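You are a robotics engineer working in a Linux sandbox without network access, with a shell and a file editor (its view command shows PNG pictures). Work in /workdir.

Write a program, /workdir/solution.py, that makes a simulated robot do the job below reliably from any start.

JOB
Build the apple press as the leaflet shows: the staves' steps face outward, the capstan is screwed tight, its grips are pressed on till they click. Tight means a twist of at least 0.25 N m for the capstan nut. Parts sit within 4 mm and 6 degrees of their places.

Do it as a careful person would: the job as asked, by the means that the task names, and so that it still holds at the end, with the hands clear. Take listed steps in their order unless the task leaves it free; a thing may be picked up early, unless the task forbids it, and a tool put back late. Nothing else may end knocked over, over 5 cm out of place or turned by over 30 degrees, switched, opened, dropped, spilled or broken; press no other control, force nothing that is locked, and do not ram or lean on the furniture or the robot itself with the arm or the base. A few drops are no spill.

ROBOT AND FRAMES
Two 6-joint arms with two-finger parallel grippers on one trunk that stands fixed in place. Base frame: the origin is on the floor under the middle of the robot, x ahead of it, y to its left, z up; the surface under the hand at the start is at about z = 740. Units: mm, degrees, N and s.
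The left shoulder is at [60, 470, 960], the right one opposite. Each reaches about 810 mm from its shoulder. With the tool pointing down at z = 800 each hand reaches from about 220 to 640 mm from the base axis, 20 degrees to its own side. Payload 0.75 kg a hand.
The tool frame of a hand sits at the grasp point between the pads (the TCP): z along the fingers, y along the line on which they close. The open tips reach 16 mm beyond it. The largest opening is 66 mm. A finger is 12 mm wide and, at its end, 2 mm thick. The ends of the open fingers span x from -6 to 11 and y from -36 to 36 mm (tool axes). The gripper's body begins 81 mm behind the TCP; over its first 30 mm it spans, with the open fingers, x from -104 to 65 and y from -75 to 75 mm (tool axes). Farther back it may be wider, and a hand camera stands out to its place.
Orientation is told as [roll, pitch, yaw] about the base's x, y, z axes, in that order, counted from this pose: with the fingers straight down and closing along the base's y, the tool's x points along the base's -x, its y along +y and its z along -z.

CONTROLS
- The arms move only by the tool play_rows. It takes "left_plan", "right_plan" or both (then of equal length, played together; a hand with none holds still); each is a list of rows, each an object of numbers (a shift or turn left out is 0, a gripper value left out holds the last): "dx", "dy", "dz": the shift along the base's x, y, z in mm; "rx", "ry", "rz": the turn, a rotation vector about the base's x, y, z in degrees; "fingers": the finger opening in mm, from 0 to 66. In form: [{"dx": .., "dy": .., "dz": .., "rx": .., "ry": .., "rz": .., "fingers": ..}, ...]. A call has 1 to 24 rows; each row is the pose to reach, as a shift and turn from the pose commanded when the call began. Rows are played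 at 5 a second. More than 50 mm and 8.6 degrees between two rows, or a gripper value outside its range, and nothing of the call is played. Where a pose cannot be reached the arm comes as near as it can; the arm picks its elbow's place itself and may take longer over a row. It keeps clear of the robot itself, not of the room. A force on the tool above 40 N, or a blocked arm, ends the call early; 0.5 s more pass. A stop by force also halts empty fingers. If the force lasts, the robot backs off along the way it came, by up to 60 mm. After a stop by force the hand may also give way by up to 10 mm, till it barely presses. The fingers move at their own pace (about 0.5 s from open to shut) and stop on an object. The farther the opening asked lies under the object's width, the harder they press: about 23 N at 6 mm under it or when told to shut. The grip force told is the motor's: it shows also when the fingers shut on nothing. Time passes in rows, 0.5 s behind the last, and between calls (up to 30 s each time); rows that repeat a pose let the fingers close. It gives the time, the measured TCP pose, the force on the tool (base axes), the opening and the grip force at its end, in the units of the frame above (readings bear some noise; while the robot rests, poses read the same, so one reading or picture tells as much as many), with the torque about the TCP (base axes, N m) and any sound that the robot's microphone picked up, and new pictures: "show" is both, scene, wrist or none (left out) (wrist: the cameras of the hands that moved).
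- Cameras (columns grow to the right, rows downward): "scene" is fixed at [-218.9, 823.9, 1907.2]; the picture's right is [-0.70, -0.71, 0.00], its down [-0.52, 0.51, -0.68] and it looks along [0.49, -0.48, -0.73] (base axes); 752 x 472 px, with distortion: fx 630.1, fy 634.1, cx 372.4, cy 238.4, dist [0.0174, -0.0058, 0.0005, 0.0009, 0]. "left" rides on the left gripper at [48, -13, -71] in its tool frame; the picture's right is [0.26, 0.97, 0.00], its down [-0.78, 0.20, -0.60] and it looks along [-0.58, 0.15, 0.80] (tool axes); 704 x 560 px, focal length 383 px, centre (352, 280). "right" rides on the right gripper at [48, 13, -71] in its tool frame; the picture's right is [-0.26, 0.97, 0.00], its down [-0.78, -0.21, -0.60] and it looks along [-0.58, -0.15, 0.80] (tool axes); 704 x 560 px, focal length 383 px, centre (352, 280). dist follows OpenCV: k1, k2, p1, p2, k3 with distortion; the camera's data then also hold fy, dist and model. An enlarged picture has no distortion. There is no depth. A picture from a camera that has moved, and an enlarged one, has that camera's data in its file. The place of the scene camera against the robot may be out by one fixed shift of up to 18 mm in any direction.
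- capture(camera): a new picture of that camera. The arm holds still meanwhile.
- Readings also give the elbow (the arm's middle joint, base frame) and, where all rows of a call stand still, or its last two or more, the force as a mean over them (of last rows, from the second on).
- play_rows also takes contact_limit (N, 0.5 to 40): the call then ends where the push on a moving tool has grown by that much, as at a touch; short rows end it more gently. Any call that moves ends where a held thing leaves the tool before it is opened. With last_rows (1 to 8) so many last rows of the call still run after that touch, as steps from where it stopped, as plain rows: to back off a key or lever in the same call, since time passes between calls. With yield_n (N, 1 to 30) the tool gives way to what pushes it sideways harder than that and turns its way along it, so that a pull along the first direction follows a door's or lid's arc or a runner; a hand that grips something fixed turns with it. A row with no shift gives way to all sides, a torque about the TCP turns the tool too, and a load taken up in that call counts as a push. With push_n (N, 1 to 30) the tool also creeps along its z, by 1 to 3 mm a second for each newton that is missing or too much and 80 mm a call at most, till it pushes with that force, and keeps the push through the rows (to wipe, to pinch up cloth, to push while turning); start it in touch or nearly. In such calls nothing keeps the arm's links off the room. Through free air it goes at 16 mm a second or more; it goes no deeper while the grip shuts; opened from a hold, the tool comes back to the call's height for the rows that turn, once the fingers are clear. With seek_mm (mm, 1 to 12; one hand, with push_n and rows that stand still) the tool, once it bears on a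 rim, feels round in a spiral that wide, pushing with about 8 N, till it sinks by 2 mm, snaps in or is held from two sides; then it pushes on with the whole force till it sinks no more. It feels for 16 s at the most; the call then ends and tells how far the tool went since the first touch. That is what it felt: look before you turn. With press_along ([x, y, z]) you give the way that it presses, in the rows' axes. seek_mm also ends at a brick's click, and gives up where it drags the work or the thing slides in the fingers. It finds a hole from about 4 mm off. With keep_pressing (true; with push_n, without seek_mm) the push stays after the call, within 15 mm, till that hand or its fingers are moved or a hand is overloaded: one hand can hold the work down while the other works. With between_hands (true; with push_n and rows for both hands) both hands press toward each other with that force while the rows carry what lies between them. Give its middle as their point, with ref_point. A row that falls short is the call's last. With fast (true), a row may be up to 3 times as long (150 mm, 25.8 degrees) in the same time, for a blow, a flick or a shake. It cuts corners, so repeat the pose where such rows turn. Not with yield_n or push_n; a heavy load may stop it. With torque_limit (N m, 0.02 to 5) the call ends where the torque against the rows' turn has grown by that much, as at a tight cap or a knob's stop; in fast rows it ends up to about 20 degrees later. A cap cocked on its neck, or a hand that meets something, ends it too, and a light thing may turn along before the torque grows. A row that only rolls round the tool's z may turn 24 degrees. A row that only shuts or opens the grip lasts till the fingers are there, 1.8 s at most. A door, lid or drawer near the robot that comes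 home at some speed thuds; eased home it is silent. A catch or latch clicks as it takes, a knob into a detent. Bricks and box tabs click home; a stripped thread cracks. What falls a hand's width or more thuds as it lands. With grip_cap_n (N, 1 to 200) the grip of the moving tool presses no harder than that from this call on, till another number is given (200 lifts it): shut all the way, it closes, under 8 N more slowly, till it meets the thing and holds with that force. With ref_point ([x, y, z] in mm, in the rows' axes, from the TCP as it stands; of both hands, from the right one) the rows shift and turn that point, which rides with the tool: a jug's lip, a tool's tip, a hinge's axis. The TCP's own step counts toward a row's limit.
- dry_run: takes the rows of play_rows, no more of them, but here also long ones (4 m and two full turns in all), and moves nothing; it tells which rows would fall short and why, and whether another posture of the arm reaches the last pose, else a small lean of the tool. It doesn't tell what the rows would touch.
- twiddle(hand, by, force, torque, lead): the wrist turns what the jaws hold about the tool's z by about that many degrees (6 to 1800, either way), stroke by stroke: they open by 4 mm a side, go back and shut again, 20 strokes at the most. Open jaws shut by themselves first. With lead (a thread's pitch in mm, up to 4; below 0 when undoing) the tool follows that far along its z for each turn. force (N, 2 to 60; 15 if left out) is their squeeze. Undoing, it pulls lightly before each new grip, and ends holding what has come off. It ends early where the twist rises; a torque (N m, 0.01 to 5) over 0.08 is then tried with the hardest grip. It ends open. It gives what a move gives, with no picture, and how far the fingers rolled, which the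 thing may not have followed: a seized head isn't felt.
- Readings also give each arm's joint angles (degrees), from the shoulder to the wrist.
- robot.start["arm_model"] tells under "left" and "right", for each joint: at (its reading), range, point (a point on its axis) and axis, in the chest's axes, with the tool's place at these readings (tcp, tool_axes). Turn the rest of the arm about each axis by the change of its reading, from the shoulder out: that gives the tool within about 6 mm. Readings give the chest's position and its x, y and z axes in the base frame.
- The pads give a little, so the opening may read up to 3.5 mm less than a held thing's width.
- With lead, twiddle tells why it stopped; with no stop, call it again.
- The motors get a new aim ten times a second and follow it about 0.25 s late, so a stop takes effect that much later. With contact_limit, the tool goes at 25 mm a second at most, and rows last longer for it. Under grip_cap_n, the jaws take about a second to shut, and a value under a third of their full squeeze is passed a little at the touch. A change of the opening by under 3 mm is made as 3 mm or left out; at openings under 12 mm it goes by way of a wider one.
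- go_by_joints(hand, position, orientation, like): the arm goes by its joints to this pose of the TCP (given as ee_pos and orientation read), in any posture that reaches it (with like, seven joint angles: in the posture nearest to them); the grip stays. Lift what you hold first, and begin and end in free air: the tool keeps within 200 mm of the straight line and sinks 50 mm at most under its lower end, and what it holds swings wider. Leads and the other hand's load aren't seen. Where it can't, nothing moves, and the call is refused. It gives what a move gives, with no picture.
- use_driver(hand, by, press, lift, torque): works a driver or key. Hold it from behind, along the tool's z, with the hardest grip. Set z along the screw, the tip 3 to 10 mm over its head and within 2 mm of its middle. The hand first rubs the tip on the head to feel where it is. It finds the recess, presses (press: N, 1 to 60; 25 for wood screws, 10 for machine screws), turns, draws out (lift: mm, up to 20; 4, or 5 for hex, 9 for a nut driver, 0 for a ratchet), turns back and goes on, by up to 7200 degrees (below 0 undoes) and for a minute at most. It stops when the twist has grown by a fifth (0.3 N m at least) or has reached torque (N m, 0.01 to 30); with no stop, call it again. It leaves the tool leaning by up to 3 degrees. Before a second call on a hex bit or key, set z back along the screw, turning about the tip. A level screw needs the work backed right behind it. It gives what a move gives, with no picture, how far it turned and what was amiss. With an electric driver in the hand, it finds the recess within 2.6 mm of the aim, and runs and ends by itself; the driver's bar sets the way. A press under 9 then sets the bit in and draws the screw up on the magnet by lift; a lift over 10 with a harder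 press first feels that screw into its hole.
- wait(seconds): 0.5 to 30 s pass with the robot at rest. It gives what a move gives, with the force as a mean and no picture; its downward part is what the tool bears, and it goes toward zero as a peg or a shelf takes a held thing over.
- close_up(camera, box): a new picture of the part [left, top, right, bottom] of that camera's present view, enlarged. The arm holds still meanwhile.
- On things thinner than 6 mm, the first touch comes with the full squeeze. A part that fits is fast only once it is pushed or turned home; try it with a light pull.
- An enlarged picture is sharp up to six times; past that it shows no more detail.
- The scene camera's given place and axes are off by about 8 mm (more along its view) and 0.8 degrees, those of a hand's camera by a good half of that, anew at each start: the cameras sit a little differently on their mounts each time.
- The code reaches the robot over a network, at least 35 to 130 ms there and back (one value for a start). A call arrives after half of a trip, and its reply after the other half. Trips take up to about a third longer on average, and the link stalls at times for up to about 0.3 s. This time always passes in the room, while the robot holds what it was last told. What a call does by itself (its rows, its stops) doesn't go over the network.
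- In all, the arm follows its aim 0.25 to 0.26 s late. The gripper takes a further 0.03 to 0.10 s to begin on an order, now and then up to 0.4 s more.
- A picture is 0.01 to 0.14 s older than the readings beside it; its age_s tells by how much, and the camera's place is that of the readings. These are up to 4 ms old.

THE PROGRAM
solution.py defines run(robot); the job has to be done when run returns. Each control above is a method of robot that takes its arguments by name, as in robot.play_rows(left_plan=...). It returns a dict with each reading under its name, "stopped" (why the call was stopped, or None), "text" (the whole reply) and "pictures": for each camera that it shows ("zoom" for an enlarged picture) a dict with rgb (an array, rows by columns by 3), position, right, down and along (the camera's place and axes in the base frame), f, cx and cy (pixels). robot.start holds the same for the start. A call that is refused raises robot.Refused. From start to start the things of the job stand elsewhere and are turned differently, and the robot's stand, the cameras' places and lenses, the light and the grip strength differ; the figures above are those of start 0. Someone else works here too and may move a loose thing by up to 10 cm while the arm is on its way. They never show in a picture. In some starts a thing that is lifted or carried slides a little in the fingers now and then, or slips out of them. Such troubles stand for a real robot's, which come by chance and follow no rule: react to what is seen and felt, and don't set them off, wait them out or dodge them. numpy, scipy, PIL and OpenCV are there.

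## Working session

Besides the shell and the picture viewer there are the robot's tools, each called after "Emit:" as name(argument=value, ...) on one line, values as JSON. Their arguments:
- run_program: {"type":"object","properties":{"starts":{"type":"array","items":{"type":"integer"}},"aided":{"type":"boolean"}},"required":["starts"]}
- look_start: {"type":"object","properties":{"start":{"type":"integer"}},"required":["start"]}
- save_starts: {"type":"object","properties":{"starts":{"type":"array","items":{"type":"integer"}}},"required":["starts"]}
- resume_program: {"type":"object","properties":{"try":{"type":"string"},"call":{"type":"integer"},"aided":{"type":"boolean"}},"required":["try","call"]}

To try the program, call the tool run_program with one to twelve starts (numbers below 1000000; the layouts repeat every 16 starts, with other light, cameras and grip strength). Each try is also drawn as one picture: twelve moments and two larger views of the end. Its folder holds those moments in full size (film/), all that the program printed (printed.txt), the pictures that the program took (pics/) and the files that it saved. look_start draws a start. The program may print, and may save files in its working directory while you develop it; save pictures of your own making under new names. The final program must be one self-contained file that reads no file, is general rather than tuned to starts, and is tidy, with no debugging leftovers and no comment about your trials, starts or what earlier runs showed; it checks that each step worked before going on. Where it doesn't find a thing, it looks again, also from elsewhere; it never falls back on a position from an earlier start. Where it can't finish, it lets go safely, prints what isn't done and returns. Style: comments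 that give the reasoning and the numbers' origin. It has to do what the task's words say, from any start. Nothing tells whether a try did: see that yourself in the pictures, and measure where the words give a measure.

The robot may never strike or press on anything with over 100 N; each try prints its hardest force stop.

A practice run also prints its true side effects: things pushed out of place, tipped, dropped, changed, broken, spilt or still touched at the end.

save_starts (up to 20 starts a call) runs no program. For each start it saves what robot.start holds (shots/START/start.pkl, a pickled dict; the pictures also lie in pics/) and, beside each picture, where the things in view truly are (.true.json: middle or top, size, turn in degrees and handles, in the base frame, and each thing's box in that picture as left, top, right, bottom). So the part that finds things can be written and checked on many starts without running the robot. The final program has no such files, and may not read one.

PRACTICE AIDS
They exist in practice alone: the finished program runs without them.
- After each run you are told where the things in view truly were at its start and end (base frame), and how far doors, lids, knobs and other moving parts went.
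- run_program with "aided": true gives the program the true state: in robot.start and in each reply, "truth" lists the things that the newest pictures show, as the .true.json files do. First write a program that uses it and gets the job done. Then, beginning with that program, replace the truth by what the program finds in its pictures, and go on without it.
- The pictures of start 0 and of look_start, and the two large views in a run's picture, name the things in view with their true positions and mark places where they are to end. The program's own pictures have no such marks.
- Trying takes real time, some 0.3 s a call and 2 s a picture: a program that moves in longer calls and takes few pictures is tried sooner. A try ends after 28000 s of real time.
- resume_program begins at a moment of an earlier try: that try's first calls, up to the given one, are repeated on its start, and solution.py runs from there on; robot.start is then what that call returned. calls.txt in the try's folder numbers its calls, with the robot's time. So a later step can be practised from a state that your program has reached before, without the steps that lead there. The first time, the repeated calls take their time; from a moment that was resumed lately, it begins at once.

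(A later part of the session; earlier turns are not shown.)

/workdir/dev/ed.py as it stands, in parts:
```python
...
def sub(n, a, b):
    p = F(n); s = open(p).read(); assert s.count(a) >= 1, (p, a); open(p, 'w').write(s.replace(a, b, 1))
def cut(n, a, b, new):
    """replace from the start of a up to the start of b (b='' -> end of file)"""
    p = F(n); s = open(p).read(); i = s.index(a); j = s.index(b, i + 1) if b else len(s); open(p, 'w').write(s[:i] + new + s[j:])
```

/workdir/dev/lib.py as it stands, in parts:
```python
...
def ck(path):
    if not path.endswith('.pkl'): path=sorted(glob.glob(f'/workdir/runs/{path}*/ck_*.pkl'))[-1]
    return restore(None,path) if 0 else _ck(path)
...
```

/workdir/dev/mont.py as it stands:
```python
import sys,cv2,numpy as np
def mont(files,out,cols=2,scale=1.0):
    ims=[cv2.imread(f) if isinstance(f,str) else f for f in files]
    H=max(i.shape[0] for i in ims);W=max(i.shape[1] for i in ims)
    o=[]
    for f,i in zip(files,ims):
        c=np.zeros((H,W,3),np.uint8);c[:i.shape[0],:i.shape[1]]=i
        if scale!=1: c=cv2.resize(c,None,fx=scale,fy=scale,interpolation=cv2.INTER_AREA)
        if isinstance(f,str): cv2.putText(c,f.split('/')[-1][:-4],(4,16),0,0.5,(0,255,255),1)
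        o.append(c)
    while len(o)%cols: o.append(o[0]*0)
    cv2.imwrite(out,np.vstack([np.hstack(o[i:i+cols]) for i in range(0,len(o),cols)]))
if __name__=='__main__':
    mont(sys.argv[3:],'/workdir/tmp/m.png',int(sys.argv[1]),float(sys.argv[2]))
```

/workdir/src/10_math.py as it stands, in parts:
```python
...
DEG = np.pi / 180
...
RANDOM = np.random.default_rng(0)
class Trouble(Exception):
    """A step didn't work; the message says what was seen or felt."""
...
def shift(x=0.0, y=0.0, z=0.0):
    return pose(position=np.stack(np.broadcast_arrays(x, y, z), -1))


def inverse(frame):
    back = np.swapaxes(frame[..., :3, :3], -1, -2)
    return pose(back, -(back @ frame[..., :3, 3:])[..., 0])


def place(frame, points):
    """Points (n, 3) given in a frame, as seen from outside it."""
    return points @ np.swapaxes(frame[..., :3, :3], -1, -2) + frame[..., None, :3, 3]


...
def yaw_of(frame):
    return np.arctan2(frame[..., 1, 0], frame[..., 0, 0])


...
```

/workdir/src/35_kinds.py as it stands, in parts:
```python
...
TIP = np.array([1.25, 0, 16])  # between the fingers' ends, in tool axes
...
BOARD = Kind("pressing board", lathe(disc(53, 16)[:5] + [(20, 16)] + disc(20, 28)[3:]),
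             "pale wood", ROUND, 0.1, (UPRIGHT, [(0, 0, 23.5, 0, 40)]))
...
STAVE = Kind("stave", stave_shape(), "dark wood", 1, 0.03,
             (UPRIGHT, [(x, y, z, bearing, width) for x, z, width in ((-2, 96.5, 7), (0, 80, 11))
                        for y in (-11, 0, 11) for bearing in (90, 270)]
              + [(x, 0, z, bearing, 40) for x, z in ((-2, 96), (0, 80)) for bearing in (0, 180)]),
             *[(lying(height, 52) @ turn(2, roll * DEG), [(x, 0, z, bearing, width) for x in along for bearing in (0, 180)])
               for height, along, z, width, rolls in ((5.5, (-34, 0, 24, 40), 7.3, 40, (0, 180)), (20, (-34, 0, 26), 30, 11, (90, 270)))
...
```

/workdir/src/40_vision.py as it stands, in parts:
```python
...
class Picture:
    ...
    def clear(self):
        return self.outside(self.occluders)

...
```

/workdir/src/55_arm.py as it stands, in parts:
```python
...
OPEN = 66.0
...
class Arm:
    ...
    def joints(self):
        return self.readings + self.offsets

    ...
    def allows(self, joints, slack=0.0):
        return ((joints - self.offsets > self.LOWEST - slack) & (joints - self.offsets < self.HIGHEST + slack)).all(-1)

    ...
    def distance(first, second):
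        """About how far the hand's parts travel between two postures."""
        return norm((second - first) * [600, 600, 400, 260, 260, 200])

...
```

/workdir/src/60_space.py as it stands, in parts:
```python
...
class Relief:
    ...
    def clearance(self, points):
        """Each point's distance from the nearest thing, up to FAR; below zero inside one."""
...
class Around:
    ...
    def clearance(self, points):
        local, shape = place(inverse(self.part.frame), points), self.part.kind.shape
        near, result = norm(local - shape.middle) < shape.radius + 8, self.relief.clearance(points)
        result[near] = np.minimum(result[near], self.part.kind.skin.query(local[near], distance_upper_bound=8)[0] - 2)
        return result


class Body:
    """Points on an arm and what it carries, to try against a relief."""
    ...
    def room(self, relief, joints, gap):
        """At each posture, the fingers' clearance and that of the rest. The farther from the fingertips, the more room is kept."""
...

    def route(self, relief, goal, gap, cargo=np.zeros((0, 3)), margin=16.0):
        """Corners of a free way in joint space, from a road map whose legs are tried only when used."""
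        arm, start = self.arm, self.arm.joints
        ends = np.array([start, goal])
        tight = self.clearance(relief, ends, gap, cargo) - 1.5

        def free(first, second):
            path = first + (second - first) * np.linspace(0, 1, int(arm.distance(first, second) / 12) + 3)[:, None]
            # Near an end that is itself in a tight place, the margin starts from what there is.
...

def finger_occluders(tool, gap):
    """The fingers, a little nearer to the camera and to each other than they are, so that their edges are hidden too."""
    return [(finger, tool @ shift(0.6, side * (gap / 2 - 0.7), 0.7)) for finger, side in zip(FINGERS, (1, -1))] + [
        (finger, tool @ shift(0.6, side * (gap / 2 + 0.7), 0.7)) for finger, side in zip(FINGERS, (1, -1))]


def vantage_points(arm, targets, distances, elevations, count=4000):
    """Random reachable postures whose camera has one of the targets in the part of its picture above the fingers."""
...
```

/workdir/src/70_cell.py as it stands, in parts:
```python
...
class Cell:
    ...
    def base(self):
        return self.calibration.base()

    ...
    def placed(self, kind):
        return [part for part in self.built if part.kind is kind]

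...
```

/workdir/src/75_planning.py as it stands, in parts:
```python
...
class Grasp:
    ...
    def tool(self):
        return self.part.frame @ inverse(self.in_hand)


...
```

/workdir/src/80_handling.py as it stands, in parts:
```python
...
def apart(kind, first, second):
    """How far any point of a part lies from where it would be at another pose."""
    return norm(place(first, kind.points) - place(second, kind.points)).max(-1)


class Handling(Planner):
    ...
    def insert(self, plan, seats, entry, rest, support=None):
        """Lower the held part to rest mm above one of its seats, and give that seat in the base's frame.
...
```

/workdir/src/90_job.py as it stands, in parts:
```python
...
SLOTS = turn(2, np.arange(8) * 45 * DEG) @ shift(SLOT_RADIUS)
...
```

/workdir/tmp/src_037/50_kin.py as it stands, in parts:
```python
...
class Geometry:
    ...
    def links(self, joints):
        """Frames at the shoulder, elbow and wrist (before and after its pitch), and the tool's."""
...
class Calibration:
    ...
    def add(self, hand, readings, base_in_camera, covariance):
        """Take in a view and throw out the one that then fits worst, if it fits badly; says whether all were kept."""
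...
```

```bash
cd /workdir; cat src/40_* src/50_*; cat dev/ed.py dev/tr.py; sed -n 10,24p dev/trace.py | cut -c1-420
```

```text
# ---------------------------------------------------------------- pictures

# Each paint's colour less the table's, which takes out the light and the camera's cast, and
# how widely it scatters: red over green, blue over green, brightness.
PAINTS = {"table": ((0, 0, -0.2), (0.06, 0.06, 0.45)),
          "steel": ((0.27, -0.25, 0.35), (0.07, 0.08, 0.4)),
          "iron": ((0.22, -0.15, -0.2), (0.055, 0.07, 0.4)),
          "black": ((0.33, -0.27, -1.35), (0.11, 0.11, 0.42)),
          "pale wood": ((0.51, -0.62, 0.05), (0.09, 0.11, 0.4)),
          "dark wood": ((0.61, -0.6, -0.55), (0.12, 0.15, 0.5)),
          "any wood": ((0.56, -0.66, -0.5), (0.14, 0.17, 0.8)),
          "brass": ((0.52, -1.15, -0.1), (0.15, 0.24, 0.7)),
          "red": ((1.25, -0.38, -0.6), (0.24, 0.14, 0.6))}


class Image:
    """The colours of a picture, at half its size."""

    def __init__(self, rgb):
        self.rgb = rgb
        # Red over green, blue over green and brightness, all as logarithms; shade leaves the first two alone.
        red, green, blue = cv2.split(np.log(cv2.pyrDown(rgb.astype(np.float32)) + 6))
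        self.colour = cv2.merge([red - green, blue - green, (red + green + blue) / 3])
        # The table is the one blue thing in view.
        colours = self.colour[::2, ::2].reshape(-1, 3)
        colours = colours[colours[:, 2] >= min(3.9, colours[:, 2].max())]
        blueness = colours[:, 1] - colours[:, 0]
        self.table_colour = np.median(colours[blueness > np.quantile(blueness, 0.95) - 0.15], 0)

    def colours(self, pixels):
        return sample(self.colour, pixels / 2)

    def suits(self, paint, pixels):
        """How well the colour at these pixels suits a paint, from 0 to 1."""
        mean, scatter = PAINTS[paint]
        return np.clip(2.8 - norm((self.colours(pixels) - self.table_colour - mean) / scatter), 0, 1)

    def painted(self, paint, pixels):
        """The same, but anything other than the table's colour counts half for a part, since a glint hides any paint."""
        table = self.suits("table", pixels)
        return table if paint == "table" else np.maximum(self.suits(paint, pixels), 0.5 - 0.5 * table)


class Edges:
    """The edges in an image."""

    DIRECTIONS = 12

    def __init__(self, image):
        # The root of the colour, in which grain is as strong in light as in shade.
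        self.tone = np.sqrt(cv2.GaussianBlur(image.rgb.astype(np.float32), (0, 0), 0.8) + 15) / 5
        slopes = [cv2.Sobel(self.tone, -1, *order, scale=1 / 8) for order in ((1, 0), (0, 1))]
        steepest = np.argmax(slopes[0] ** 2 + slopes[1] ** 2, 2)[..., None]
        across, down = (np.take_along_axis(slope, steepest, 2)[..., 0] for slope in slopes)
        # The least slope that stands out of the grain.
        self.faint = max(0.008, 4 * float(np.quantile(np.hypot(across, down)[::4, ::4], 0.3)))
        whole = ((slope * 2e4).clip(-3e4, 3e4).astype(np.int16) for slope in (across, down))
        self.found = cv2.Canny(*whole, 2e4 * self.faint, 3.5e4 * self.faint, L2gradient=True) > 0
        self.headings = np.arctan2(down[self.found], across[self.found])

    def distances(self, period, wanted=True):
        """Quarter pixels to the nearest wanted edge, per direction in which it brightens; with a period of half a turn, either way."""
        maps = []
        for heading in np.arange(0, period - 0.01, 2 * np.pi / self.DIRECTIONS):
            empty = np.ones(self.found.shape, bool)
            empty[self.found] = abs(wrap(self.headings - heading, period)) > 24 * DEG
            empty = (empty | np.logical_not(wanted)).astype(np.uint8)
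            maps.append((cv2.distanceTransform(empty, cv2.DIST_L2, 3).clip(0, 63) * 4).astype(np.uint8))
        return np.array(maps)

    @cached_property
    def directed(self):
        return self.distances(2 * np.pi)


edges_of = lru_cache(5)(Edges)  # they take much memory, so only the latest are kept


class Picture:
    """A camera's picture, with the camera's pose and what else stood in its view."""

    def __init__(self, data, frame, occluders=()):
        self.image, self.focal = Image(data["rgb"]), data["f"]
        # The given centre counts from the picture's corner, array indices from a pixel's middle.
        self.centre = np.array([data["cx"], data["cy"]]) - 0.5
        self.size = np.array(data["rgb"].shape[1::-1])
        self.frame, self.occluders = frame, list(occluders)

    @property
    def eye(self):
        return self.frame[:3, 3]

    def covered(self, things):
        """The same picture, with more things known to stand in it."""
        picture = copy.copy(self)
        picture.occluders = self.occluders + list(things)
        if "clear" in vars(self):
            picture.clear = self.clear & self.outside(things)
        return picture

    @cached_property
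    def clear(self):
        return self.outside(self.occluders)

    def outside(self, things):
        """A mask of the pixels that lie well clear of these things."""
        mask = np.ones(self.size[::-1], np.uint8)
        for shape, frame in things:
            local = place(inverse(self.frame) @ frame, shape.faces)
            facing = (dot(face_normals(local), local[:, 0]) < 0) & (local[..., 2].min(1) > 1)
            for face in self.pixels(local[facing]).clip(-2e4, 2e4).round().astype(np.int32):
                cv2.fillConvexPoly(mask, face, 0)
        return cv2.erode(mask, np.ones((7, 7), np.uint8), borderValue=0)

    def pixels(self, local):
        return self.centre + self.focal * local[..., :2] / np.maximum(local[..., 2:], 1)

    def project(self, points):
        return self.pixels(place(inverse(self.frame), points))

    def holds(self, pixels, margin=2):
        return ((pixels >= margin) & (pixels <= self.size - 1 - margin)).all(-1)

    def sees(self, points):
        seen = self.holds(self.project(points))
        for shape, frame in self.occluders:
            back = inverse(frame)
            seen[seen] = ~shape.hides(place(back, self.frame[None, :3, 3])[0], place(back, points[seen]))
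        return seen


def sample(image, pixels):
    """An image's values at a two-dimensional array of pixels."""
    pixels = pixels.astype(np.float32)
    return cv2.remap(image, pixels[..., 0], pixels[..., 1], cv2.INTER_LINEAR, borderMode=cv2.BORDER_REPLICATE)


# ---------------------------------------------------------------- fitting a shape to pictures

class Outline:
    """The edge samples of a shape that a picture should show when the shape is at a pose."""

    def __init__(self, picture, shape, frame, lit_from_above=False):
        self.picture = picture
        eye = place(inverse(frame), picture.frame[None, :3, 3])[0]
        points, tangents, left, right = shape.edges.transpose(1, 0, 2)
        toward = unit(eye - points)
        left_seen, right_seen = dot(left, toward) > 0, dot(right, toward) > 0
        convex = dot(np.cross(left, right), tangents) > 0
        contour = (left_seen != right_seen) & convex
        crease = left_seen & right_seen & convex & (dot(left, right) < 0.85)
        # Between faces of one paint the one that looks up more is the brighter, and an
        # upward face is brighter than the hollow behind it.
        lift = np.where(left_seen, left[:, 2], 0.3) - np.where(right_seen, right[:, 2], 0.3)
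        sign = np.sign(lift) * (abs(lift) > 0.25) * lit_from_above
        if lit_from_above:
            crease &= abs(lift) > 0.6
        keep = (contour | crease) & (abs(dot(tangents, toward)) < 0.97)
        keep[keep] = picture.sees(place(frame, points[keep]))
        keep[keep] = ~shape.hides(eye, points[keep], 0.2)
        self.points, self.tangents, self.sign = points[keep], tangents[keep], sign[keep]
        self.contour = contour[keep]

    def project(self, frames, chosen=slice(None)):
        """Camera coordinates, pixels and the pixel direction to each edge's left."""
        to_camera = inverse(self.picture.frame) @ frames
        local = place(to_camera, self.points[chosen])
        heading = self.tangents[chosen] @ np.swapaxes(to_camera[..., :3, :3], -1, -2)
        along = unit(heading[..., :2] * local[..., 2:] - local[..., :2] * heading[..., 2:])
        return local, self.picture.pixels(local), along[..., ::-1] * [1, -1]

    def rough_scores(self, frames, slack):
        """For many poses, the number of samples with a like edge within slack mm."""
        picture, stride = self.picture, len(self.points) // 140 + 1
        chosen = slice(RANDOM.integers(stride), None, stride)
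        local, pixels, normals = self.project(frames, chosen)
        sign, count, maps = self.sign[chosen], Edges.DIRECTIONS, edges_of(picture.image).directed
        heading = np.arctan2(normals[..., 1], normals[..., 0]) + np.pi * (sign < 0)
        layer = np.round(heading * count / (2 * np.pi)).astype(int)
        column, row = np.moveaxis(np.round(pixels.clip(0, picture.size - 1)).astype(int), -1, 0)
        distance = np.minimum(maps[layer % count, row, column], maps[(layer + count // 2 * (sign == 0)) % count, row, column])
        near = np.maximum(1 - distance / 4 / np.clip(slack * picture.focal / local[..., 2], 1.5, 60), 0)
        return stride * np.where(picture.holds(pixels, 0), near, 0.3).sum(-1)

    def match(self, frame, slack):
        """Per sample: the gap in mm to the best edge within slack mm, its weight, and how a pose step closes it."""
        picture, edges = self.picture, edges_of(self.picture.image)
        local, pixels, normals = self.project(frame)
        scale = picture.focal / local[:, 2]
        reach = np.clip(slack * scale, 1.8, 30)
        offsets = np.arange(-np.ceil(reach.max()) - 1.5, np.ceil(reach.max()) + 1.6, 0.5)
        line = pixels[:, None] + normals[:, None] * offsets[:, None]
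        beside = normals[:, None, ::-1] * [1.3, -1.3]
        profile = sum(sample(edges.tone, line + k * beside) for k in (-1, 0, 1)) / 3
        change = profile[:, 2:] - profile[:, :-2]
        slope = np.where(self.sign[:, None] == 0, abs(change).max(2), (change * self.sign[:, None, None]).max(2))
        before, slope, after, offsets = slope[:, :-2], slope[:, 1:-1], slope[:, 2:], offsets[2:-2]
        strength = np.maximum(slope - edges.faint, 0)
        strength = strength / (strength + 2 * edges.faint) * ((slope >= before) & (slope > after))
        best = np.argmax(strength * np.maximum(1 - (offsets / (1.2 * reach[:, None])) ** 2, 0), 1)
        rows = np.arange(len(best))
        # In the tone a strong edge lies toward its dark side, so it is placed by the light itself.
        light = profile[rows[:, None], best[:, None] + np.arange(5), abs(change[rows, best + 1]).argmax(1)[:, None]] ** 3
        (a, b, c), weight = abs(light[:, 2:] - light[:, :-2]).T, strength[rows, best]
        gap = offsets[best] + np.clip(0.25 * (a - c) / np.minimum(a - 2 * b + c, -0.05 * b - 1e-9), -0.9, 0.9)
        pull = np.c_[normals, -dot(normals, local[:, :2]) / local[:, 2]] @ picture.frame[:3, :3].T @ frame[:3, :3]
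        weight = weight * (abs(gap) < 1.2 * reach) * picture.holds(pixels)
        return gap / scale, weight, np.c_[pull, np.cross(self.points, pull)], 1 / scale


class Fit:
    """A fitted pose, its covariance, and how many of the samples in view found their edge."""

    def __init__(self, frame, covariance, found, count):
        self.frame, self.covariance, self.found, self.count = frame, covariance, found, count
        self.share = found / max(count, 1)


def refine(shape, pictures, frame, guess, doubt, slacks=(1.5, 1.0, 0.6, 0.6), lit_from_above=False):
    """Gauss-Newton on the gaps between a shape's edges and the pictures', held to a guess by its doubt."""
    prior = np.linalg.inv(doubt)
    outlines = [Outline(picture, shape, frame, lit_from_above) for picture in pictures]
    outlines = [outline for outline in outlines if len(outline.points)]
    if not outlines:
        return Fit(guess, doubt, 0, 0)
    for slack in slacks:
        gap, weight, pull, pixel = (np.concatenate(item) for item in zip(*(o.match(frame, slack) for o in outlines)))
        # An edge is placed to half a pixel, a model's edge to some 0.15 mm.
        noise = np.hypot(0.5 * pixel, 0.15)
        away, step = step_of(inverse(guess) @ frame), np.zeros(6)
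        for _ in range(4):
            trust = weight / (1 + ((gap - pull @ step) / np.maximum(noise, slack / 3)) ** 2) ** 2
            # Neighbouring samples share their errors, so each counts as a quarter.
            weighted = pull.T * (trust / noise ** 2 / 4)
            information = weighted @ pull + prior
            step = np.linalg.solve(information, weighted @ gap - prior @ away)
        frame = frame @ nudge(step)
    found = (np.minimum(2 * weight, 1) * np.exp(-0.5 * ((gap - pull @ step) / (1.5 * noise)) ** 2)).sum()
    return Fit(frame, np.linalg.inv(information), found, len(gap))


def fit_shape(shape, pictures, guess, doubt, lit_from_above=False, tries=1200):
    """The pose that suits the pictures best, among those that the guess and its doubt allow.

    Poses drawn from the doubt are scored, and the best few bred with ever less spread and
    slack; those that still differ are refined.
    """
    root = np.linalg.cholesky(doubt)
    sway = np.sqrt(np.trace(doubt[:3, :3]) + np.trace(doubt[3:, 3:]) * shape.radius ** 2 / 3)
    best, width = np.zeros((1, 6)), 1.2
    while sway * width > 0.8:
        draws = np.r_[best, best[RANDOM.integers(len(best), size=tries)] + width * RANDOM.normal(size=(tries, 6))]
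        outlines = [Outline(picture, shape, guess @ nudge(root @ best[0]), lit_from_above) for picture in pictures]
        frames = guess @ nudge(draws @ root.T)
        scores = sum(outline.rough_scores(frames, max(1.0, sway * width / 2.5)) for outline in outlines)
        scores = scores * (1 - 0.002 * dot(draws, draws))
        best, width = distinct(draws[np.argsort(-scores)], width / 2, 24), width * 0.55
    fits = [refine(shape, pictures, guess @ nudge(root @ draw), guess, doubt, lit_from_above=lit_from_above)
            for draw in np.r_[distinct(best, 1.0 / sway, 4), np.zeros((1, 6))]]
    return max(fits, key=lambda fit: fit.found * np.sqrt(fit.share))


def distinct(ranked, apart, count):
    """The first few of ranked points that lie apart from each other."""
    chosen = []
    while len(ranked) and len(chosen) < count:
        chosen.append(ranked[0])
        ranked = ranked[norm(ranked - ranked[0]) > apart]
    return np.array(chosen)


# ---------------------------------------------------------------- arm geometry

class Geometry:
    """One arm: waist, shoulder, elbow, then a ball wrist of roll, pitch and spin."""

    ELBOW_SET = np.arctan2(60, 300)  # the upper arm runs 300 mm up and 60 mm forward

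    def __init__(self, start, hand):
        model = start["arm_model"][hand]
        points = np.array(model["point"])
        self.shoulder = np.round(start["chest position"]) + points[1]
        self.upper, self.fore = np.hypot(300, 60), round(norm(points[5] - points[3]))
        self.hand = norm(points[5] - model["tcp"])
        self.mount = camera_mount(hand)

    def links(self, joints):
        """Frames at the shoulder, elbow and wrist (before and after its pitch), and the tool's."""
        waist, lift, bend, roll, pitch, spin = np.moveaxis(np.asarray(joints), -1, 0)
        shoulder = shift(*self.shoulder) @ turn(2, waist) @ turn(1, lift + self.ELBOW_SET)
        elbow = shoulder @ shift(z=self.upper) @ turn(1, bend - self.ELBOW_SET)
        wrist = elbow @ shift(z=self.fore) @ turn(2, roll)
        palm = wrist @ turn(1, pitch)
        return shoulder, elbow, wrist, palm, palm @ turn(2, spin) @ shift(z=self.hand)

    def tool(self, joints):
        return self.links(joints)[-1]

    def joints(self, tool):
        """Elbow up and wrist bent forward. Out of reach, the elbow comes out straight."""
        x, y, z = np.moveaxis(tool[..., :3, 3] - tool[..., :3, 2] * self.hand - self.shoulder, -1, 0)
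        cosine = (x * x + y * y + z * z - self.upper ** 2 - self.fore ** 2) / (2 * self.upper * self.fore)
        bend, waist = np.arccos(np.clip(cosine, -1, 1)), np.arctan2(y, x)
        lift = np.arctan2(np.hypot(x, y), z) - np.arctan2(self.fore * np.sin(bend), self.upper + self.fore * np.cos(bend))
        rest = inverse(turn(2, waist) @ turn(1, lift + bend)) @ tool
        return np.stack([waist, lift - self.ELBOW_SET, bend + self.ELBOW_SET, np.arctan2(rest[..., 1, 2], rest[..., 0, 2]),
                         np.arccos(np.clip(rest[..., 2, 2], -1, 1)), np.arctan2(rest[..., 2, 1], -rest[..., 2, 0])], -1)

    def jacobian(self, joints):
        shoulder, elbow, wrist, palm, tool = self.links(joints)
        axes = np.array([UP, shoulder[:3, 1], elbow[:3, 1], wrist[:3, 2], palm[:3, 1], tool[:3, 2]])
        points = np.array([link[:3, 3] for link in (shoulder, shoulder, elbow, wrist, wrist, wrist)])
        return np.r_[np.cross(axes, tool[:3, 3] - points).T, axes.T]


def read_tool(reply, hand):
    rotation = Rotation.from_euler("xyz", reply[hand + "_orientation"], degrees=True).as_matrix()
    return pose(rotation, reply[hand + "_ee_pos"]) @ TOOL_DOWN


def read_camera(data):
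    rotation = Rotation.from_matrix(np.c_[data["right"], data["down"], data["along"]])
    return pose(rotation.as_matrix(), data["position"])


class Calibration:
    """Where the arms, their cameras and the press base truly are.

    Each joint reads wrong by a constant of a few degrees, and each camera sits a few
    millimetres off its stated place. Views of the base from many postures give both.
    """

    def __init__(self, geometry, base_guess):
        self.geometry, self.views = geometry, []
        # Per hand six joint offsets and the camera's shift and turn; then the base's place and yaw.
        self.guess = np.r_[np.zeros(24), base_guess, 0]
        self.doubt = np.r_[np.tile(np.r_[np.array([1.5, 0.8, 0.8, 2.5, 2.2, 2.5]) * DEG, [3.0] * 3, [0.3 * DEG] * 3], 2), 25, 25, 3, 8 * DEG]
        self.values, self.covariance = self.guess.copy(), np.diag(self.doubt ** 2)

    def expect(self, spot):
        self.guess[24:26] = self.values[24:26] = spot[:2]

    def count(self, hand):
        return sum(view[0] == hand for view in self.views)

    def forget(self, hand):
        self.views = [view for view in self.views if view[0] != hand]
        self.solve()

    def offsets(self, hand, values=None):
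        return (self.values if values is None else values)[12 * HANDS.index(hand):][:6]

    def mount(self, hand, values=None):
        return self.geometry[hand].mount @ nudge((self.values if values is None else values)[12 * HANDS.index(hand):][6:12])

    def base(self, values=None):
        values = self.values if values is None else values
        return shift(*values[24:27]) @ turn(2, values[27])

    def read_joints(self, hand, data):
        """The joint readings at which a picture was taken."""
        return self.geometry[hand].joints(read_camera(data) @ inverse(self.geometry[hand].mount))

    def camera(self, hand, readings, values=None):
        return self.geometry[hand].tool(readings + self.offsets(hand, values)) @ self.mount(hand, values)

    def base_doubt(self, hand, readings):
        """How far the base may seem to lie from its place in a picture, as a covariance."""
        def seen(values):
            return inverse(self.camera(hand, readings, values)) @ self.base(values)

        back = inverse(seen(self.values))
        slopes = np.stack([step_of(back @ seen(self.values + 1e-4 * row)) / 1e-4 for row in np.eye(28)], -1)
        return slopes @ self.covariance @ np.swapaxes(slopes, -1, -2) + spread(0.4, 0.4, 0.4, 0.1, 0.1, 0.1)

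    def add(self, hand, readings, base_in_camera, covariance):
        """Take in a view and throw out the one that then fits worst, if it fits badly; says whether all were kept."""
        whiten = np.linalg.inv(np.linalg.cholesky(covariance + spread(0.15, 0.15, 0.15, 0.04, 0.04, 0.04)))
        self.views.append((hand, readings, base_in_camera, whiten))
        self.solve()
        misfits = norm(self.misfits(self.values))
        if misfits.max() < 7:
            return True
        del self.views[misfits.argmax()]
        self.solve()
        return False

    def misfits(self, values):
        """Per view, how far the base seems off its place, in standard deviations."""
        result = np.zeros((len(self.views), 6))
        for hand in HANDS:
            own = [k for k, view in enumerate(self.views) if view[0] == hand]
            if own:
                readings, seen, whiten = (np.array([self.views[k][item] for k in own]) for item in (1, 2, 3))
                steps = step_of(inverse(self.camera(hand, readings, values) @ seen) @ self.base(values))
                result[own] = (whiten @ steps[..., None])[..., 0]
        return result

    def solve(self):
        solution = least_squares(lambda values: np.r_[self.misfits(values).ravel(), (values - self.guess) / self.doubt],
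                                 self.values, x_scale=self.doubt, method="lm")
        self.values, self.covariance = solution.x, np.linalg.inv(solution.jac.T @ solution.jac)
import glob
def F(n): return glob.glob('/workdir/src/%s*.py' % n)[0] if n[0].isdigit() else '/workdir/dev/' + n
def sub(n, a, b):
    p = F(n); s = open(p).read(); assert s.count(a) >= 1, (p, a); open(p, 'w').write(s.replace(a, b, 1))
def cut(n, a, b, new):
    """replace from the start of a up to the start of b (b='' -> end of file)"""
    p = F(n); s = open(p).read(); i = s.index(a); j = s.index(b, i + 1) if b else len(s); open(p, 'w').write(s[:i] + new + s[j:])
"""dev/x tr.py run name [lo hi]: true track of a thing, printed where it changes"""
from lib import *
run,name=sys.argv[1:3]; lo,hi=(map(int,sys.argv[3:5]) if len(sys.argv)>3 else (0,9999))
last=set()
for e in undump(f'/workdir/runs/{run}/log.pkl'):
    if not lo<=e['n']<=hi: continue
    for t in e['r'].get('truth',[]) or []:
        if name in t['name']:
            k=(tuple(np.round(t['centre']).astype(int).tolist()),round(t['yaw']),round(t.get('tilt',0)))
            if not any(norm(np.subtract(k[0],o[0]))<1.5 and abs(k[1]-o[1])<3 and abs(k[2]-o[2])<2 for o in last): print(e['n'],e['name'],k); last.add(k)
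    return f
import sys
def wrapm(cls, name, before=None, after=None):
    f = getattr(cls, name)
    def g(s, *a, **k):
        if before: before(s, *a, **k)
        r = f(s, *a, **k)
        if after: after(s, r, *a, **k)
        return r
    setattr(cls, name, g)
def _plan(s, p, *a):
    if p is None: print('  #%d plan NONE' % s.robot.n); return
    print('  #%d plan' % s.robot.n, p.part.kind.name, p.arm.hand, 'final' if p.final else 'RELAY>%s %s' % (p.goal[:2, 3].round(), p.goal[2, :3].round(1)), '%.1f' % p.cost, 'w %.0f' % p.width, 'at', p.part.frame[:3, 3].round(), 'lean %.0f/%.0f' % (np.arccos(-p.tool[2, 2]) / DEG, np.arccos(-(p.goal @ inverse(p.in_hand))[2, 2]) / DEG))
wrapm(Handling, 'take', before=_plan)
wrapm(Planner, 'plan_shove', after=lambda s, p, part: print('  #%d SHOVE' % s.robot.n, part.kind.name, part.middle.round(), p and (p.arm.hand, round(p.cost, 1), p.travel[:2, 3].round(), 'stave' if p.grasp else 'hand')))
```

```bash
cd /workdir; N=30 dev/sm 038_start40 038_start43 | grep -B3 -A1 'no free way' | cut -c1-200; N=300 dev/sm 038_start41 | grep -B2 -A1 'no free way' | cut -c1-200
```

```text
    observe changed [('pressing board', [419.0, -437.0, 740.0]), ('strainer plate', [386.0, -230.0, 739.0]), ('basket hoop', [610.0, 282.0, 739.0]), ('capstan nut', [669.
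== #73 t=215 cpu=23 bring the parts within reach (20)
  #73 SHOVE capstan grip [ 650. -156.  753.] ('right', np.float64(9.2), array([  -0., -118.]), 'stave')
Trying to bring the parts within reach: the right arm finds no free way.
checkpoint 82 trouble
--
     plaus 0.71  0.65/378 3 [560. -34. 739.] [-0.04  0.01  1.  ]
  #108 SEARCHED True [560.3 -34.  739.3] [-0.04  0.01  1.  ] cpu 34
== #108 t=344 cpu=34 put the strainer plate on the spindle (19)
Trying to put the strainer plate on the spindle: the right arm finds no free way.
checkpoint 132 trouble
--
     plaus 0.57  0.52/795 5 [481.  96. 792.] [0.01 0.   1.  ]
  #154 SEARCHED True [481.2  96.4 792.4] [0.01 0.   1.  ] cpu 47
== #154 t=475 cpu=47 put the pressing board on the spindle (18)
Trying to put the pressing board on the spindle: the right arm finds no free way.
checkpoint 166 trouble
--
  #169 SEARCH pressing board (110, 220) [ 716. -360.  787.]
     plaus 0.83  0.77/965 3 [ 715. -365.  740.] [-0.01 -0.01  1.  ]
  #175 SEARCHED True [ 715.2 -364.5  739.9] [-0.01 -0.01  1.  ] cpu 56
Trying to put the pressing board on the spindle: the right arm finds no free way.
checkpoint 183 trouble
  #368 plan spacer block right RELAY>[342.   6.] [0. 0. 1.] 3.4 w 52 at [ 639. -331.  739.] lean 20/20
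== #554 t=1518 cpu=114 stand a stave in a slot (9)
Trying to stand a stave in a slot: the left arm finds no free way.
checkpoint 563 trouble
== #572 t=1564 cpu=119 stand a stave in a slot (9)
Trying to stand a stave in a slot: the left arm finds no free way.
checkpoint 580 trouble
--
checkpoint 591 trouble
== #592 t=1614 cpu=126 stand a stave in a slot (9)
Trying to stand a stave in a slot: the left arm finds no free way.
checkpoint 601 trouble
== #609 t=1657 cpu=132 stand a stave in a slot (9)
Trying to stand a stave in a slot: the left arm finds no free way.
checkpoint 618 trouble
== #627 t=1704 cpu=138 stand a stave in a slot (9)
Trying to stand a stave in a slot: the left arm finds no free way.
checkpoint 637 trouble
== #645 t=1741 cpu=142 stand a stave in a slot (9)
Trying to stand a stave in a slot: the left arm finds no free way.
checkpoint 654 trouble
== #662 t=1778 cpu=147 stand a stave in a slot (9)
Trying to stand a stave in a slot: the left arm finds no free way.
checkpoint 670 trouble
== #701 t=1866 cpu=156 stand a stave in a slot (8)
Trying to stand a stave in a slot: the left arm finds no free way.
checkpoint 715 trouble
== #751 t=1972 cpu=166 stand a stave in a slot (7)
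Trying to stand a stave in a slot: the left arm finds no free way.
checkpoint 762 trouble
== #773 t=2029 cpu=172 stand a stave in a slot (7)
Trying to stand a stave in a slot: the left arm finds no free way.
checkpoint 781 trouble
== #789 t=2067 cpu=178 stand a stave in a slot (7)
Trying to stand a stave in a slot: the left arm finds no free way.
checkpoint 797 trouble
== #805 t=2104 cpu=184 stand a stave in a slot (7)
Trying to stand a stave in a slot: the left arm finds no free way.
checkpoint 814 trouble
```

```bash
cd /workdir; sed -n '/== #554/,/checkpoint 563/p' runs/038_start41/printed.txt | cut -c1-200; sed -n '/== #73 /,/checkpoint 82/p' runs/038_start40/printed.txt | cut -c1-200;  sed -n '/== #108 /,/checkpoint 132/p' runs/038_start43/printed.txt | cut -c1-200
cat > /tmp/e.py <<'E'
from lib import *
for f in ['038_start41/ck_0563','038_start41/ck_0580','038_start41/ck_0715','038_start40/ck_0082','038_start43/ck_0132','038_start43/ck_0166','038_start43/ck_0183','038_start47/ck_0328']:
    c=ck('/workdir/runs/%s.pkl'%f)
    for a in c.arms.values():
        if a.hand in c.away: continue
        b=c.bodies[a.hand]
        cargo=place(a.held.frame,a.held.kind.points) if a.held else np.zeros((0,3))
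        pts=place(a.tool,np.r_[cargo,[TIP]])
        print(f,a.hand,a.held and a.held.kind.name,(a.joints/DEG).round(),a.tool[:3,3].round(),'room',np.array(b.room(c.relief,a.joints[None],a.gap)).ravel().round(1),'cargo',c.relief.clearance(pts).min().round(1),'low',(pts[:,2].min()-c.table-30).round(1), 'lean',(np.arccos(-a.tool[2,2])/DEG).round())
        hs=np.arange(0,200,20); q=a.geometry.joints(shift(z=hs)@a.tool)
        print('   ',b.clearance(c.relief,q,a.gap,cargo).round(),a.allows(q).astype(int))
E
dev/x /tmp/e.py
```

```text
== #554 t=1518 cpu=114 stand a stave in a slot (9)
  #554 plan stave left final 1.8 w 7 at [551. -10. 740.] lean 40/40
     fit <genexpr> stave 0.79/113 [ 0.   0.9 -0.3] [ 0.1 -0.   0. ]
     fit approach stave 0.77/102 [-0.   0.1 -0.1] [ 0.  -0.  -0.1]
    #563 taken gap 6.0
Trying to stand a stave in a slot: the left arm finds no free way.
checkpoint 563 trouble
== #73 t=215 cpu=23 bring the parts within reach (20)
  #73 SHOVE capstan grip [ 650. -156.  753.] ('right', np.float64(9.2), array([  -0., -118.]), 'stave')
  #73 plan stave right final 3.1 w 7 at [352. 117. 745.] lean 40/40
     fit <genexpr> stave 0.76/169 [-0.4  1.  -0.1] [0.  0.  0.4]
     fit <genexpr> stave 0.51/153 [-0.3  0.8 -0.4] [-0.   0.1  0.5]
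     fit approach stave 0.68/109 [0.1 0.6 0.1] [-0.   0.1 -0.1]
    #82 taken gap 5.7
Trying to bring the parts within reach: the right arm finds no free way.
checkpoint 82 trouble
== #108 t=344 cpu=34 put the strainer plate on the spindle (19)
  #108 plan strainer plate right final 3.6 w 28 at [ 349. -262.  738.] lean 40/40
     fit <genexpr> strainer plate 0.74/187 [-3.6 -1.3  1.5] [0.4 0.2 0. ]
     fit approach strainer plate 0.75/162 [ 0.2 -0.2  0. ] [0.1 0.1 0. ]
    #117 taken gap 28.2
     fit check_hold strainer plate 0.73/188 [-0.5  0.3  0.6] [-0.3  0.4  0. ]
     fit sight_base base 0.20/33 [-0.5  0.1 -0.6] [ 0.  0. -0.]
    #129 down [-0.9 -0.6  1.2] gap 28.2
     fit refit strainer plate 0.00/0 [0. 0. 0.] [0. 0. 0.]
     refit False [0. 0. 0.] yaw -105.0 [0. 0.]
Trying to put the strainer plate on the spindle: the right arm finds no free way.
checkpoint 132 trouble
038_start41/ck_0563 left stave [-42.  49.  56. -13.  37.  20.] [546.  -8. 882.] room [22.6 17. ] cargo 13.0 low 2.9 lean 40.0
    [ 3. 17. 17. 17. 17. 17. 17. 17. 17. 17.] [1 1 1 1 1 1 1 0 0 0]
038_start41/ck_0580 left stave [-45.  29.  87. -11.  64.  88.] [370. 112. 865.] room [22.6 17. ] cargo 25.0 low 2.9 lean 10.0
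    [ 3. 17. 17. 17. 17. 17. 17. 17. 17. 17.] [1 1 1 1 1 1 1 1 1 1]
038_start41/ck_0715 left stave [  -3.   47.   83.   61.   59. -118.] [585. 595. 802.] room [22.6 17. ] cargo 25.0 low 3.8 lean 49.0
    [ 4. 17. 17. 17. 17. 17. 17. 17. 17. 17.] [1 1 1 1 1 1 1 1 1 1]
038_start40/ck_0082 right stave [ 56.  44.  65.  33.  42. 125.] [355. 101. 885.] room [22.6 17. ] cargo 20.7 low 8.9 lean 40.0
    [ 9. 17. 17. 17. 17. 17. 17. 17. 17. 17.] [1 1 1 1 1 1 1 1 1 1]
038_start43/ck_0132 right None [55. 52. 37. -8. 52. 13.] [477.  94. 955.] room [22.6 17. ] cargo 25.0 low 171.9 lean 41.0
    [17. 17. 17. 17. 17. 17. 17. 17. 17. 17.] [1 0 0 0 0 0 0 0 0 0]
038_start43/ck_0166 right pressing board [-0. 55. 64. 61. 38. 92.] [ 710. -365.  805.] room [22.6 17. ] cargo 25.0 low 1.1 lean 50.0
    [ 1. 17. 17. 17. 17. 17. 17. 17. 17. 17.] [1 1 1 1 1 1 1 1 1 1]
038_start43/ck_0183 right pressing board [-0. 54. 67. 61. 35. 93.] [ 707. -370.  801.] room [22.6 17. ] cargo 25.0 low -2.1 lean 49.0
    [-2. 17. 17. 17. 17. 17. 17. 17. 17. 17.] [1 1 1 1 1 1 1 1 1 1]
038_start47/ck_0328 left None [-37.  30.  71.  -0.  69.   8.] [482. 151. 938.] room [22.6 17. ] cargo 24.9 low 151.9 lean 10.0
    [17. 17. 17. 17. 17. 17. 17. 17. 17. 17.] [1 1 1 1 1 1 1 1 0 0]
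```

```bash
cd /workdir; cat > /tmp/e.py <<'E'
from lib import *
def parts(c,a,q,cargo):
    b=c.bodies[a.hand]; _,_,wrist,_,tool=a.geometry.links(q)
    pts=place(tool,np.r_[cargo,[TIP]])
    n,f=b.room(c.relief,q,a.gap)
    return np.c_[n,f,c.relief.clearance(place(wrist,b.forearm)).min(-1)-8,c.relief.clearance(pts).min(-1),pts[...,2].min(-1)-c.table-30].round()
for f in ['038_start41/ck_0563','038_start41/ck_0580','038_start41/ck_0715']:
    c=ck('/workdir/runs/%s.pkl'%f); a=c.arms['left']; b=c.bodies['left']; cargo=place(a.held.frame,a.held.kind.points)
    empty=[s for s in SLOTS if all(apart(STAVE,s,p.frame)>20 for p in c.placed(STAVE))]
    for s in empty:
        q=a.geometry.joints(shift(z=36)@c.base@s@inverse(a.held.frame))
        if not a.allows(q): continue
        try: r=len(b.route(c.relief,q,a.gap,cargo))
        except Trouble: r='FAIL'
        print(f,round(yaw_of(s)/DEG),(q/DEG).round(),parts(c,a,q[None],cargo),r)
        if r=='FAIL':
            qq=a.geometry.joints(shift(z=np.array([10,30,60,100,150]))@a.geometry.tool(q)); print(np.c_[parts(c,a,qq,cargo),a.allows(qq),a.distance(qq,q).round()])
E
dev/x /tmp/e.py; sed -n '/== #154 /,/checkpoint 166/p' runs/038_start43/printed.txt | cut -c1-200
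```

```text
038_start41/ck_0563 90 [-31.  16. 103.  39.  32. -58.] [[23. 17. 17.  8. 58.]] 3
038_start41/ck_0580 90 [-25.  29.  76.   4.  66. -26.] [[21. 17. 17.  8. 58.]] FAIL
[[ 23.  17.  17.   8.  68.   1.  12.]
 [ 23.  17.  17.   8.  88.   1.  37.]
 [ 23.  17.  17.   8. 118.   1.  76.]
 [ 23.  17.  17.  25. 158.   1. 137.]
 [ 23.  17.  17.  25. 208.   1. 238.]]
038_start41/ck_0580 180 [ -37.   34.   67.    8.   85. -128.] [[17. 17. 17.  6. 58.]] 2
038_start41/ck_0715 180 [-18.  21.  94. -45.  59. -86.] [[23. 17. 17.  6. 58.]] 3
038_start41/ck_0715 -135 [ -33.   16.  103.  -20.   23. -153.] [[23. 17. 17.  8. 58.]] 2
== #154 t=475 cpu=47 put the pressing board on the spindle (18)
  #154 plan pressing board right final 2.7 w 40 at [ 717. -360.  739.] lean 50/50
     fit <genexpr> pressing board 0.79/336 [-0.1  0.1  0.6] [ 0.2  0.1 -0. ]
     fit approach pressing board 0.77/242 [-0.2 -0.3 -0.1] [ 0.2 -0.  -0. ]
    #166 taken gap 37.8
Trying to put the pressing board on the spindle: the right arm finds no free way.
checkpoint 166 trouble
```

```bash
cd /workdir; cat > /tmp/e.py <<'E'
from lib import *
def parts(c,a,q,cargo):
    b=c.bodies[a.hand]; _,_,wrist,_,tool=a.geometry.links(q)
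    pts=place(tool,np.r_[cargo,[TIP]])
    n,f=b.room(c.relief,q,a.gap)
    return np.c_[n,f,c.relief.clearance(place(wrist,b.forearm)).min(-1)-8,c.relief.clearance(pts).min(-1),pts[...,2].min(-1)-c.table-30].round()
for f in ['038_start43/ck_0166','038_start43/ck_0183']:
    c=ck('/workdir/runs/%s.pkl'%f); a=c.arms['right']; b=c.bodies['right']; cargo=place(a.held.frame,a.held.kind.points)
    for s in shift(z=14)@BOARD.likes:
        q=a.geometry.joints(shift(z=105+18)@c.base@s@inverse(a.held.frame))
        if not a.allows(q): continue
        try: r=len(b.route(c.relief,q,a.gap,cargo))
        except Trouble: r='FAIL'
        print(f,round(yaw_of(s)/DEG),(q/DEG).round(),parts(c,a,q[None],cargo),r)
c=ck('/workdir/runs/038_start43/ck_0166.pkl')
h=c.relief.layers[:,0].reshape(1750,850)/4
im=cv2.applyColorMap(np.clip(h,0,255).astype(np.uint8),cv2.COLORMAP_TURBO); im=cv2.resize(np.flipud(im),None,fx=.45,fy=.45); cv2.imwrite('/workdir/tmp/m.png',im)
print(c.base[:3,3])
E
dev/x /tmp/e.py
```

```text
038_start43/ck_0166 0 [  56.   44.   55.  -16.   33. -160.] [[ 23.  17.  17.  18. 159.]] FAIL
038_start43/ck_0166 15 [ 51.  43.  55.  12.  32. 164.] [[ 23.  17.  17.  18. 159.]] FAIL
038_start43/ck_0166 30 [ 47.  47.  49.  32.  42. 136.] [[ 23.  17.  17.  18. 159.]] FAIL
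038_start43/ck_0166 -15 [  60.   48.   47.  -33.   44. -135.] [[ 23.  17.  17.  18. 159.]] FAIL
038_start43/ck_0183 -60 [  60.   48.   47.  -33.   45. -135.] [[ 23.  17.  17.  18. 159.]] FAIL
038_start43/ck_0183 -45 [  56.   44.   55.  -15.   33. -160.] [[ 23.  17.  17.  18. 159.]] 2
038_start43/ck_0183 -30 [ 52.  44.  55.  12.  32. 164.] [[ 23.  17.  17.  18. 159.]] FAIL
038_start43/ck_0183 -15 [ 47.  47.  48.  31.  43. 137.] [[ 23.  17.  17.  18. 159.]] FAIL
[480.89  96.54 791.67]
```

View /workdir/tmp/m.png

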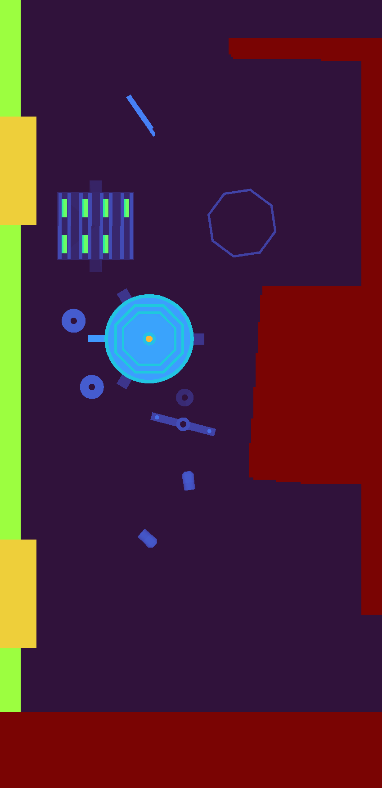

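```bash
cd /workdir; cat > /tmp/e.py <<'E'
from ed import *
cut('60','    def route(self','def finger_occluders','''    def route(self, relief, goal, gap, cargo):
        """Corners of a free way in joint space. If none is found near the straight one, the search gets wider and the margin smaller."""
        for margin, scatter in ((16, 1), (16, 2.5), (8, 2.5)):
            if corners := self.road(relief, np.array([self.arm.joints, goal]), gap, cargo, margin, scatter):
                return corners
        raise Trouble(f"the {self.arm.hand} arm finds no free way")

    def road(self, relief, ends, gap, cargo, margin, scatter):
        """The shortest way between two postures on a random road map, whose legs are tried only when used."""
        arm = self.arm
        stems = arm.geometry.joints(shift(z=np.arange(0, 221, 20))[:, None] @ arm.geometry.tool(ends))
        tight = self.clearance(relief, stems.reshape(-1, 6), gap, cargo).reshape(-1, 2) - 1.5
        tight = np.maximum.accumulate(tight).ravel()

        def free(first, second):
            path = first + (second - first) * np.linspace(0, 1, int(arm.distance(first, second) / 12) + 3)[:, None]
            # Near an end that is itself in a tight place, and straight above it, the margin starts from what there is.
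            needed = tight + 0.2 * np.maximum(arm.distance(path[:, None], stems.reshape(-1, 6)) - 10, 0)
            return (self.clearance(relief, path, gap, cargo) >= np.minimum(needed.min(1), margin)).all()

        if free(*ends):
            return [ends[1]]
        nodes = ends[0] + (ends[1] - ends[0]) * RANDOM.uniform(-0.1, 1.1, (300, 1)).clip(0, 1)
        nodes += (RANDOM.normal([0, -12, 3, 0, -4, 0], [8, 12, 14, 12, 14, 14], (300, 6))
                  * RANDOM.uniform(0.3, 1.5, (300, 1)) * scatter * DEG)
        nodes = np.r_[stems[1::2].reshape(-1, 6), nodes[self.clearance(relief, nodes, gap, cargo) > margin]]
        nodes = np.r_[ends, nodes[arm.allows(nodes)]]
        cost, tried = arm.distance(nodes[:, None], nodes) + 60, set()
        cost[0, 1] = np.inf
        for _ in range(300):
            before = dijkstra(cost, indices=0, return_predecessors=True)[1]
            chain = [1]
            while chain[0] > 0:
                chain.insert(0, before[chain[0]])
            if chain[0] < 0:
                break
            for leg in zip(chain, chain[1:]):
                if leg not in tried and not free(*nodes[list(leg)]):
                    cost[leg] = np.inf
                    break
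                tried.add(leg)
            else:
                return list(nodes[chain[1:]])
        return None


''')
E
dev/x /tmp/e.py; cat > /tmp/e.py <<'E'
from lib import *
_r=Body.road
L=[]
def road(s,*a):
    t=time.time(); r=_r(s,*a); L.append('%s/%.1fs'%(r and len(r),time.time()-t)); return r
Body.road=road
def tr(c,a,q,cargo):
    L.clear()
    try: c.bodies[a.hand].route(c.relief,q,a.gap,cargo)
    except Trouble: pass
    return ' '.join(L)
for f in ['038_start43/ck_0166','038_start43/ck_0183']:
    c=ck('/workdir/runs/%s.pkl'%f); a=c.arms['right']; cargo=place(a.held.frame,a.held.kind.points)
    for s in shift(z=14)@BOARD.likes:
        q=a.geometry.joints(shift(z=105+18)@c.base@s@inverse(a.held.frame))
        if a.allows(q): print(f,tr(c,a,q,cargo))
for f in ['038_start41/ck_0563','038_start41/ck_0580','038_start41/ck_0715','038_start41/ck_0762','038_start41/ck_0781']:
    c=ck('/workdir/runs/%s.pkl'%f); a=c.arms['left']; cargo=place(a.held.frame,a.held.kind.points)
    for s in [s for s in SLOTS if all(apart(STAVE,s,p.frame)>20 for p in c.placed(STAVE))]:
        q=a.geometry.joints(shift(z=36)@c.base@s@inverse(a.held.frame))
        if a.allows(q): print(f,tr(c,a,q,cargo))
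for f in ['038_start43/ck_0132','038_start47/ck_0328']:
    c=ck('/workdir/runs/%s.pkl'%f); a=[a for a in c.arms.values() if a.hand not in c.away][0]
    qs=vantage_points(a,c.base[:3,3]+[0,0,50],(120,260),(30,90)); qs=qs[c.bodies[a.hand].clearance(c.relief,qs,OPEN)>10][:12]
    print(f,[tr(c,a,q,np.zeros((0,3))) for q in qs])
E
dev/x /tmp/e.py
```

```text
038_start43/ck_0166 None/4.6s 2/1.0s
038_start43/ck_0166 None/2.9s 3/1.6s
038_start43/ck_0166 None/2.4s 2/1.6s
038_start43/ck_0166 None/4.5s 2/1.0s
038_start43/ck_0183 None/4.6s 3/1.9s
038_start43/ck_0183 None/4.5s 2/0.6s
038_start43/ck_0183 None/2.6s 3/0.5s
038_start43/ck_0183 None/2.9s 3/2.0s
038_start41/ck_0563 None/2.0s 3/0.9s
038_start41/ck_0580 None/1.7s 4/0.9s
038_start41/ck_0580 2/0.3s
038_start41/ck_0715 None/1.8s 3/1.1s
038_start41/ck_0715 None/2.0s 3/1.1s
038_start41/ck_0762 None/2.4s 4/1.9s
038_start41/ck_0781 None/2.4s 3/2.0s
038_start43/ck_0132 ['1/0.0s', '1/0.0s', '1/0.0s', '2/0.0s', '1/0.0s', '2/0.1s', '2/0.0s', '1/0.0s', '2/0.1s', '1/0.0s', '2/0.1s', '1/0.0s']
038_start47/ck_0328 ['2/0.1s', '2/0.2s', '1/0.0s', '2/0.0s', '1/0.0s', '2/0.0s', '2/0.0s', '1/0.0s', '2/0.1s', '1/0.0s', '1/0.0s', '1/0.0s']
```

```bash
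cd /workdir; cp /tmp/e.py /tmp/route.py; cat > /tmp/e.py <<'E'
from ed import *
sub('60','''If none is found near the straight one, the search gets wider and the margin smaller."""
        for margin, scatter in ((16, 1), (16, 2.5), (8, 2.5)):
            if corners := self.road(relief, np.array([self.arm.joints, goal]), gap, cargo, margin, scatter):''','''While none is found, the search gets finer and then the margin smaller."""
        for margin, count in ((16, 60), (16, 200), (8, 200)):
            if corners := self.road(relief, np.array([self.arm.joints, goal]), gap, cargo, margin, count):''')
sub('60','margin, scatter):','margin, count):')
sub('60','''        tight = np.maximum.accumulate(tight).ravel()''','''        tight = np.maximum.accumulate(np.where(arm.allows(stems) | (stems == stems[0]).all(2), tight, margin)).ravel()''')
sub('60','''(300, 1)).clip(0, 1)
        nodes += (RANDOM.normal([0, -12, 3, 0, -4, 0], [8, 12, 14, 12, 14, 14], (300, 6))
                  * RANDOM.uniform(0.3, 1.5, (300, 1)) * scatter * DEG)''','''(count, 1)).clip(0, 1)
        # Most of the detours lift the hand and draw it in.
        nodes += RANDOM.normal([0, -12, 3, 0, -4, 0], [6, 9, 12, 9, 12, 9], (count, 6)) * RANDOM.uniform(0.3, 3.5, (count, 1)) * DEG''')
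sub('60','for _ in range(300):','for _ in range(400):')
E
dev/x /tmp/e.py; dev/x /tmp/route.py
```

```text
038_start43/ck_0166 2/0.6s
038_start43/ck_0166 3/0.7s
038_start43/ck_0166 3/0.8s
038_start43/ck_0166 3/2.0s
038_start43/ck_0183 2/0.5s
038_start43/ck_0183 3/1.5s
038_start43/ck_0183 3/1.0s
038_start43/ck_0183 3/1.1s
038_start41/ck_0563 4/0.7s
038_start41/ck_0580 5/0.6s
038_start41/ck_0580 2/0.1s
038_start41/ck_0715 3/0.5s
038_start41/ck_0715 4/0.7s
038_start41/ck_0762 4/0.7s
038_start41/ck_0781 4/1.2s
038_start43/ck_0132 ['2/0.0s', '2/0.0s', '2/0.0s', '1/0.0s', '2/0.0s', '1/0.0s', '2/0.0s', '2/0.0s', '2/0.0s', '1/0.0s', '1/0.0s', '2/0.0s']
038_start47/ck_0328 ['1/0.0s', '1/0.0s', '2/0.0s', '2/0.0s', '2/0.0s', '2/0.0s', '2/0.0s', '1/0.0s', '1/0.0s', '2/0.0s', '1/0.0s', '2/0.0s']
```

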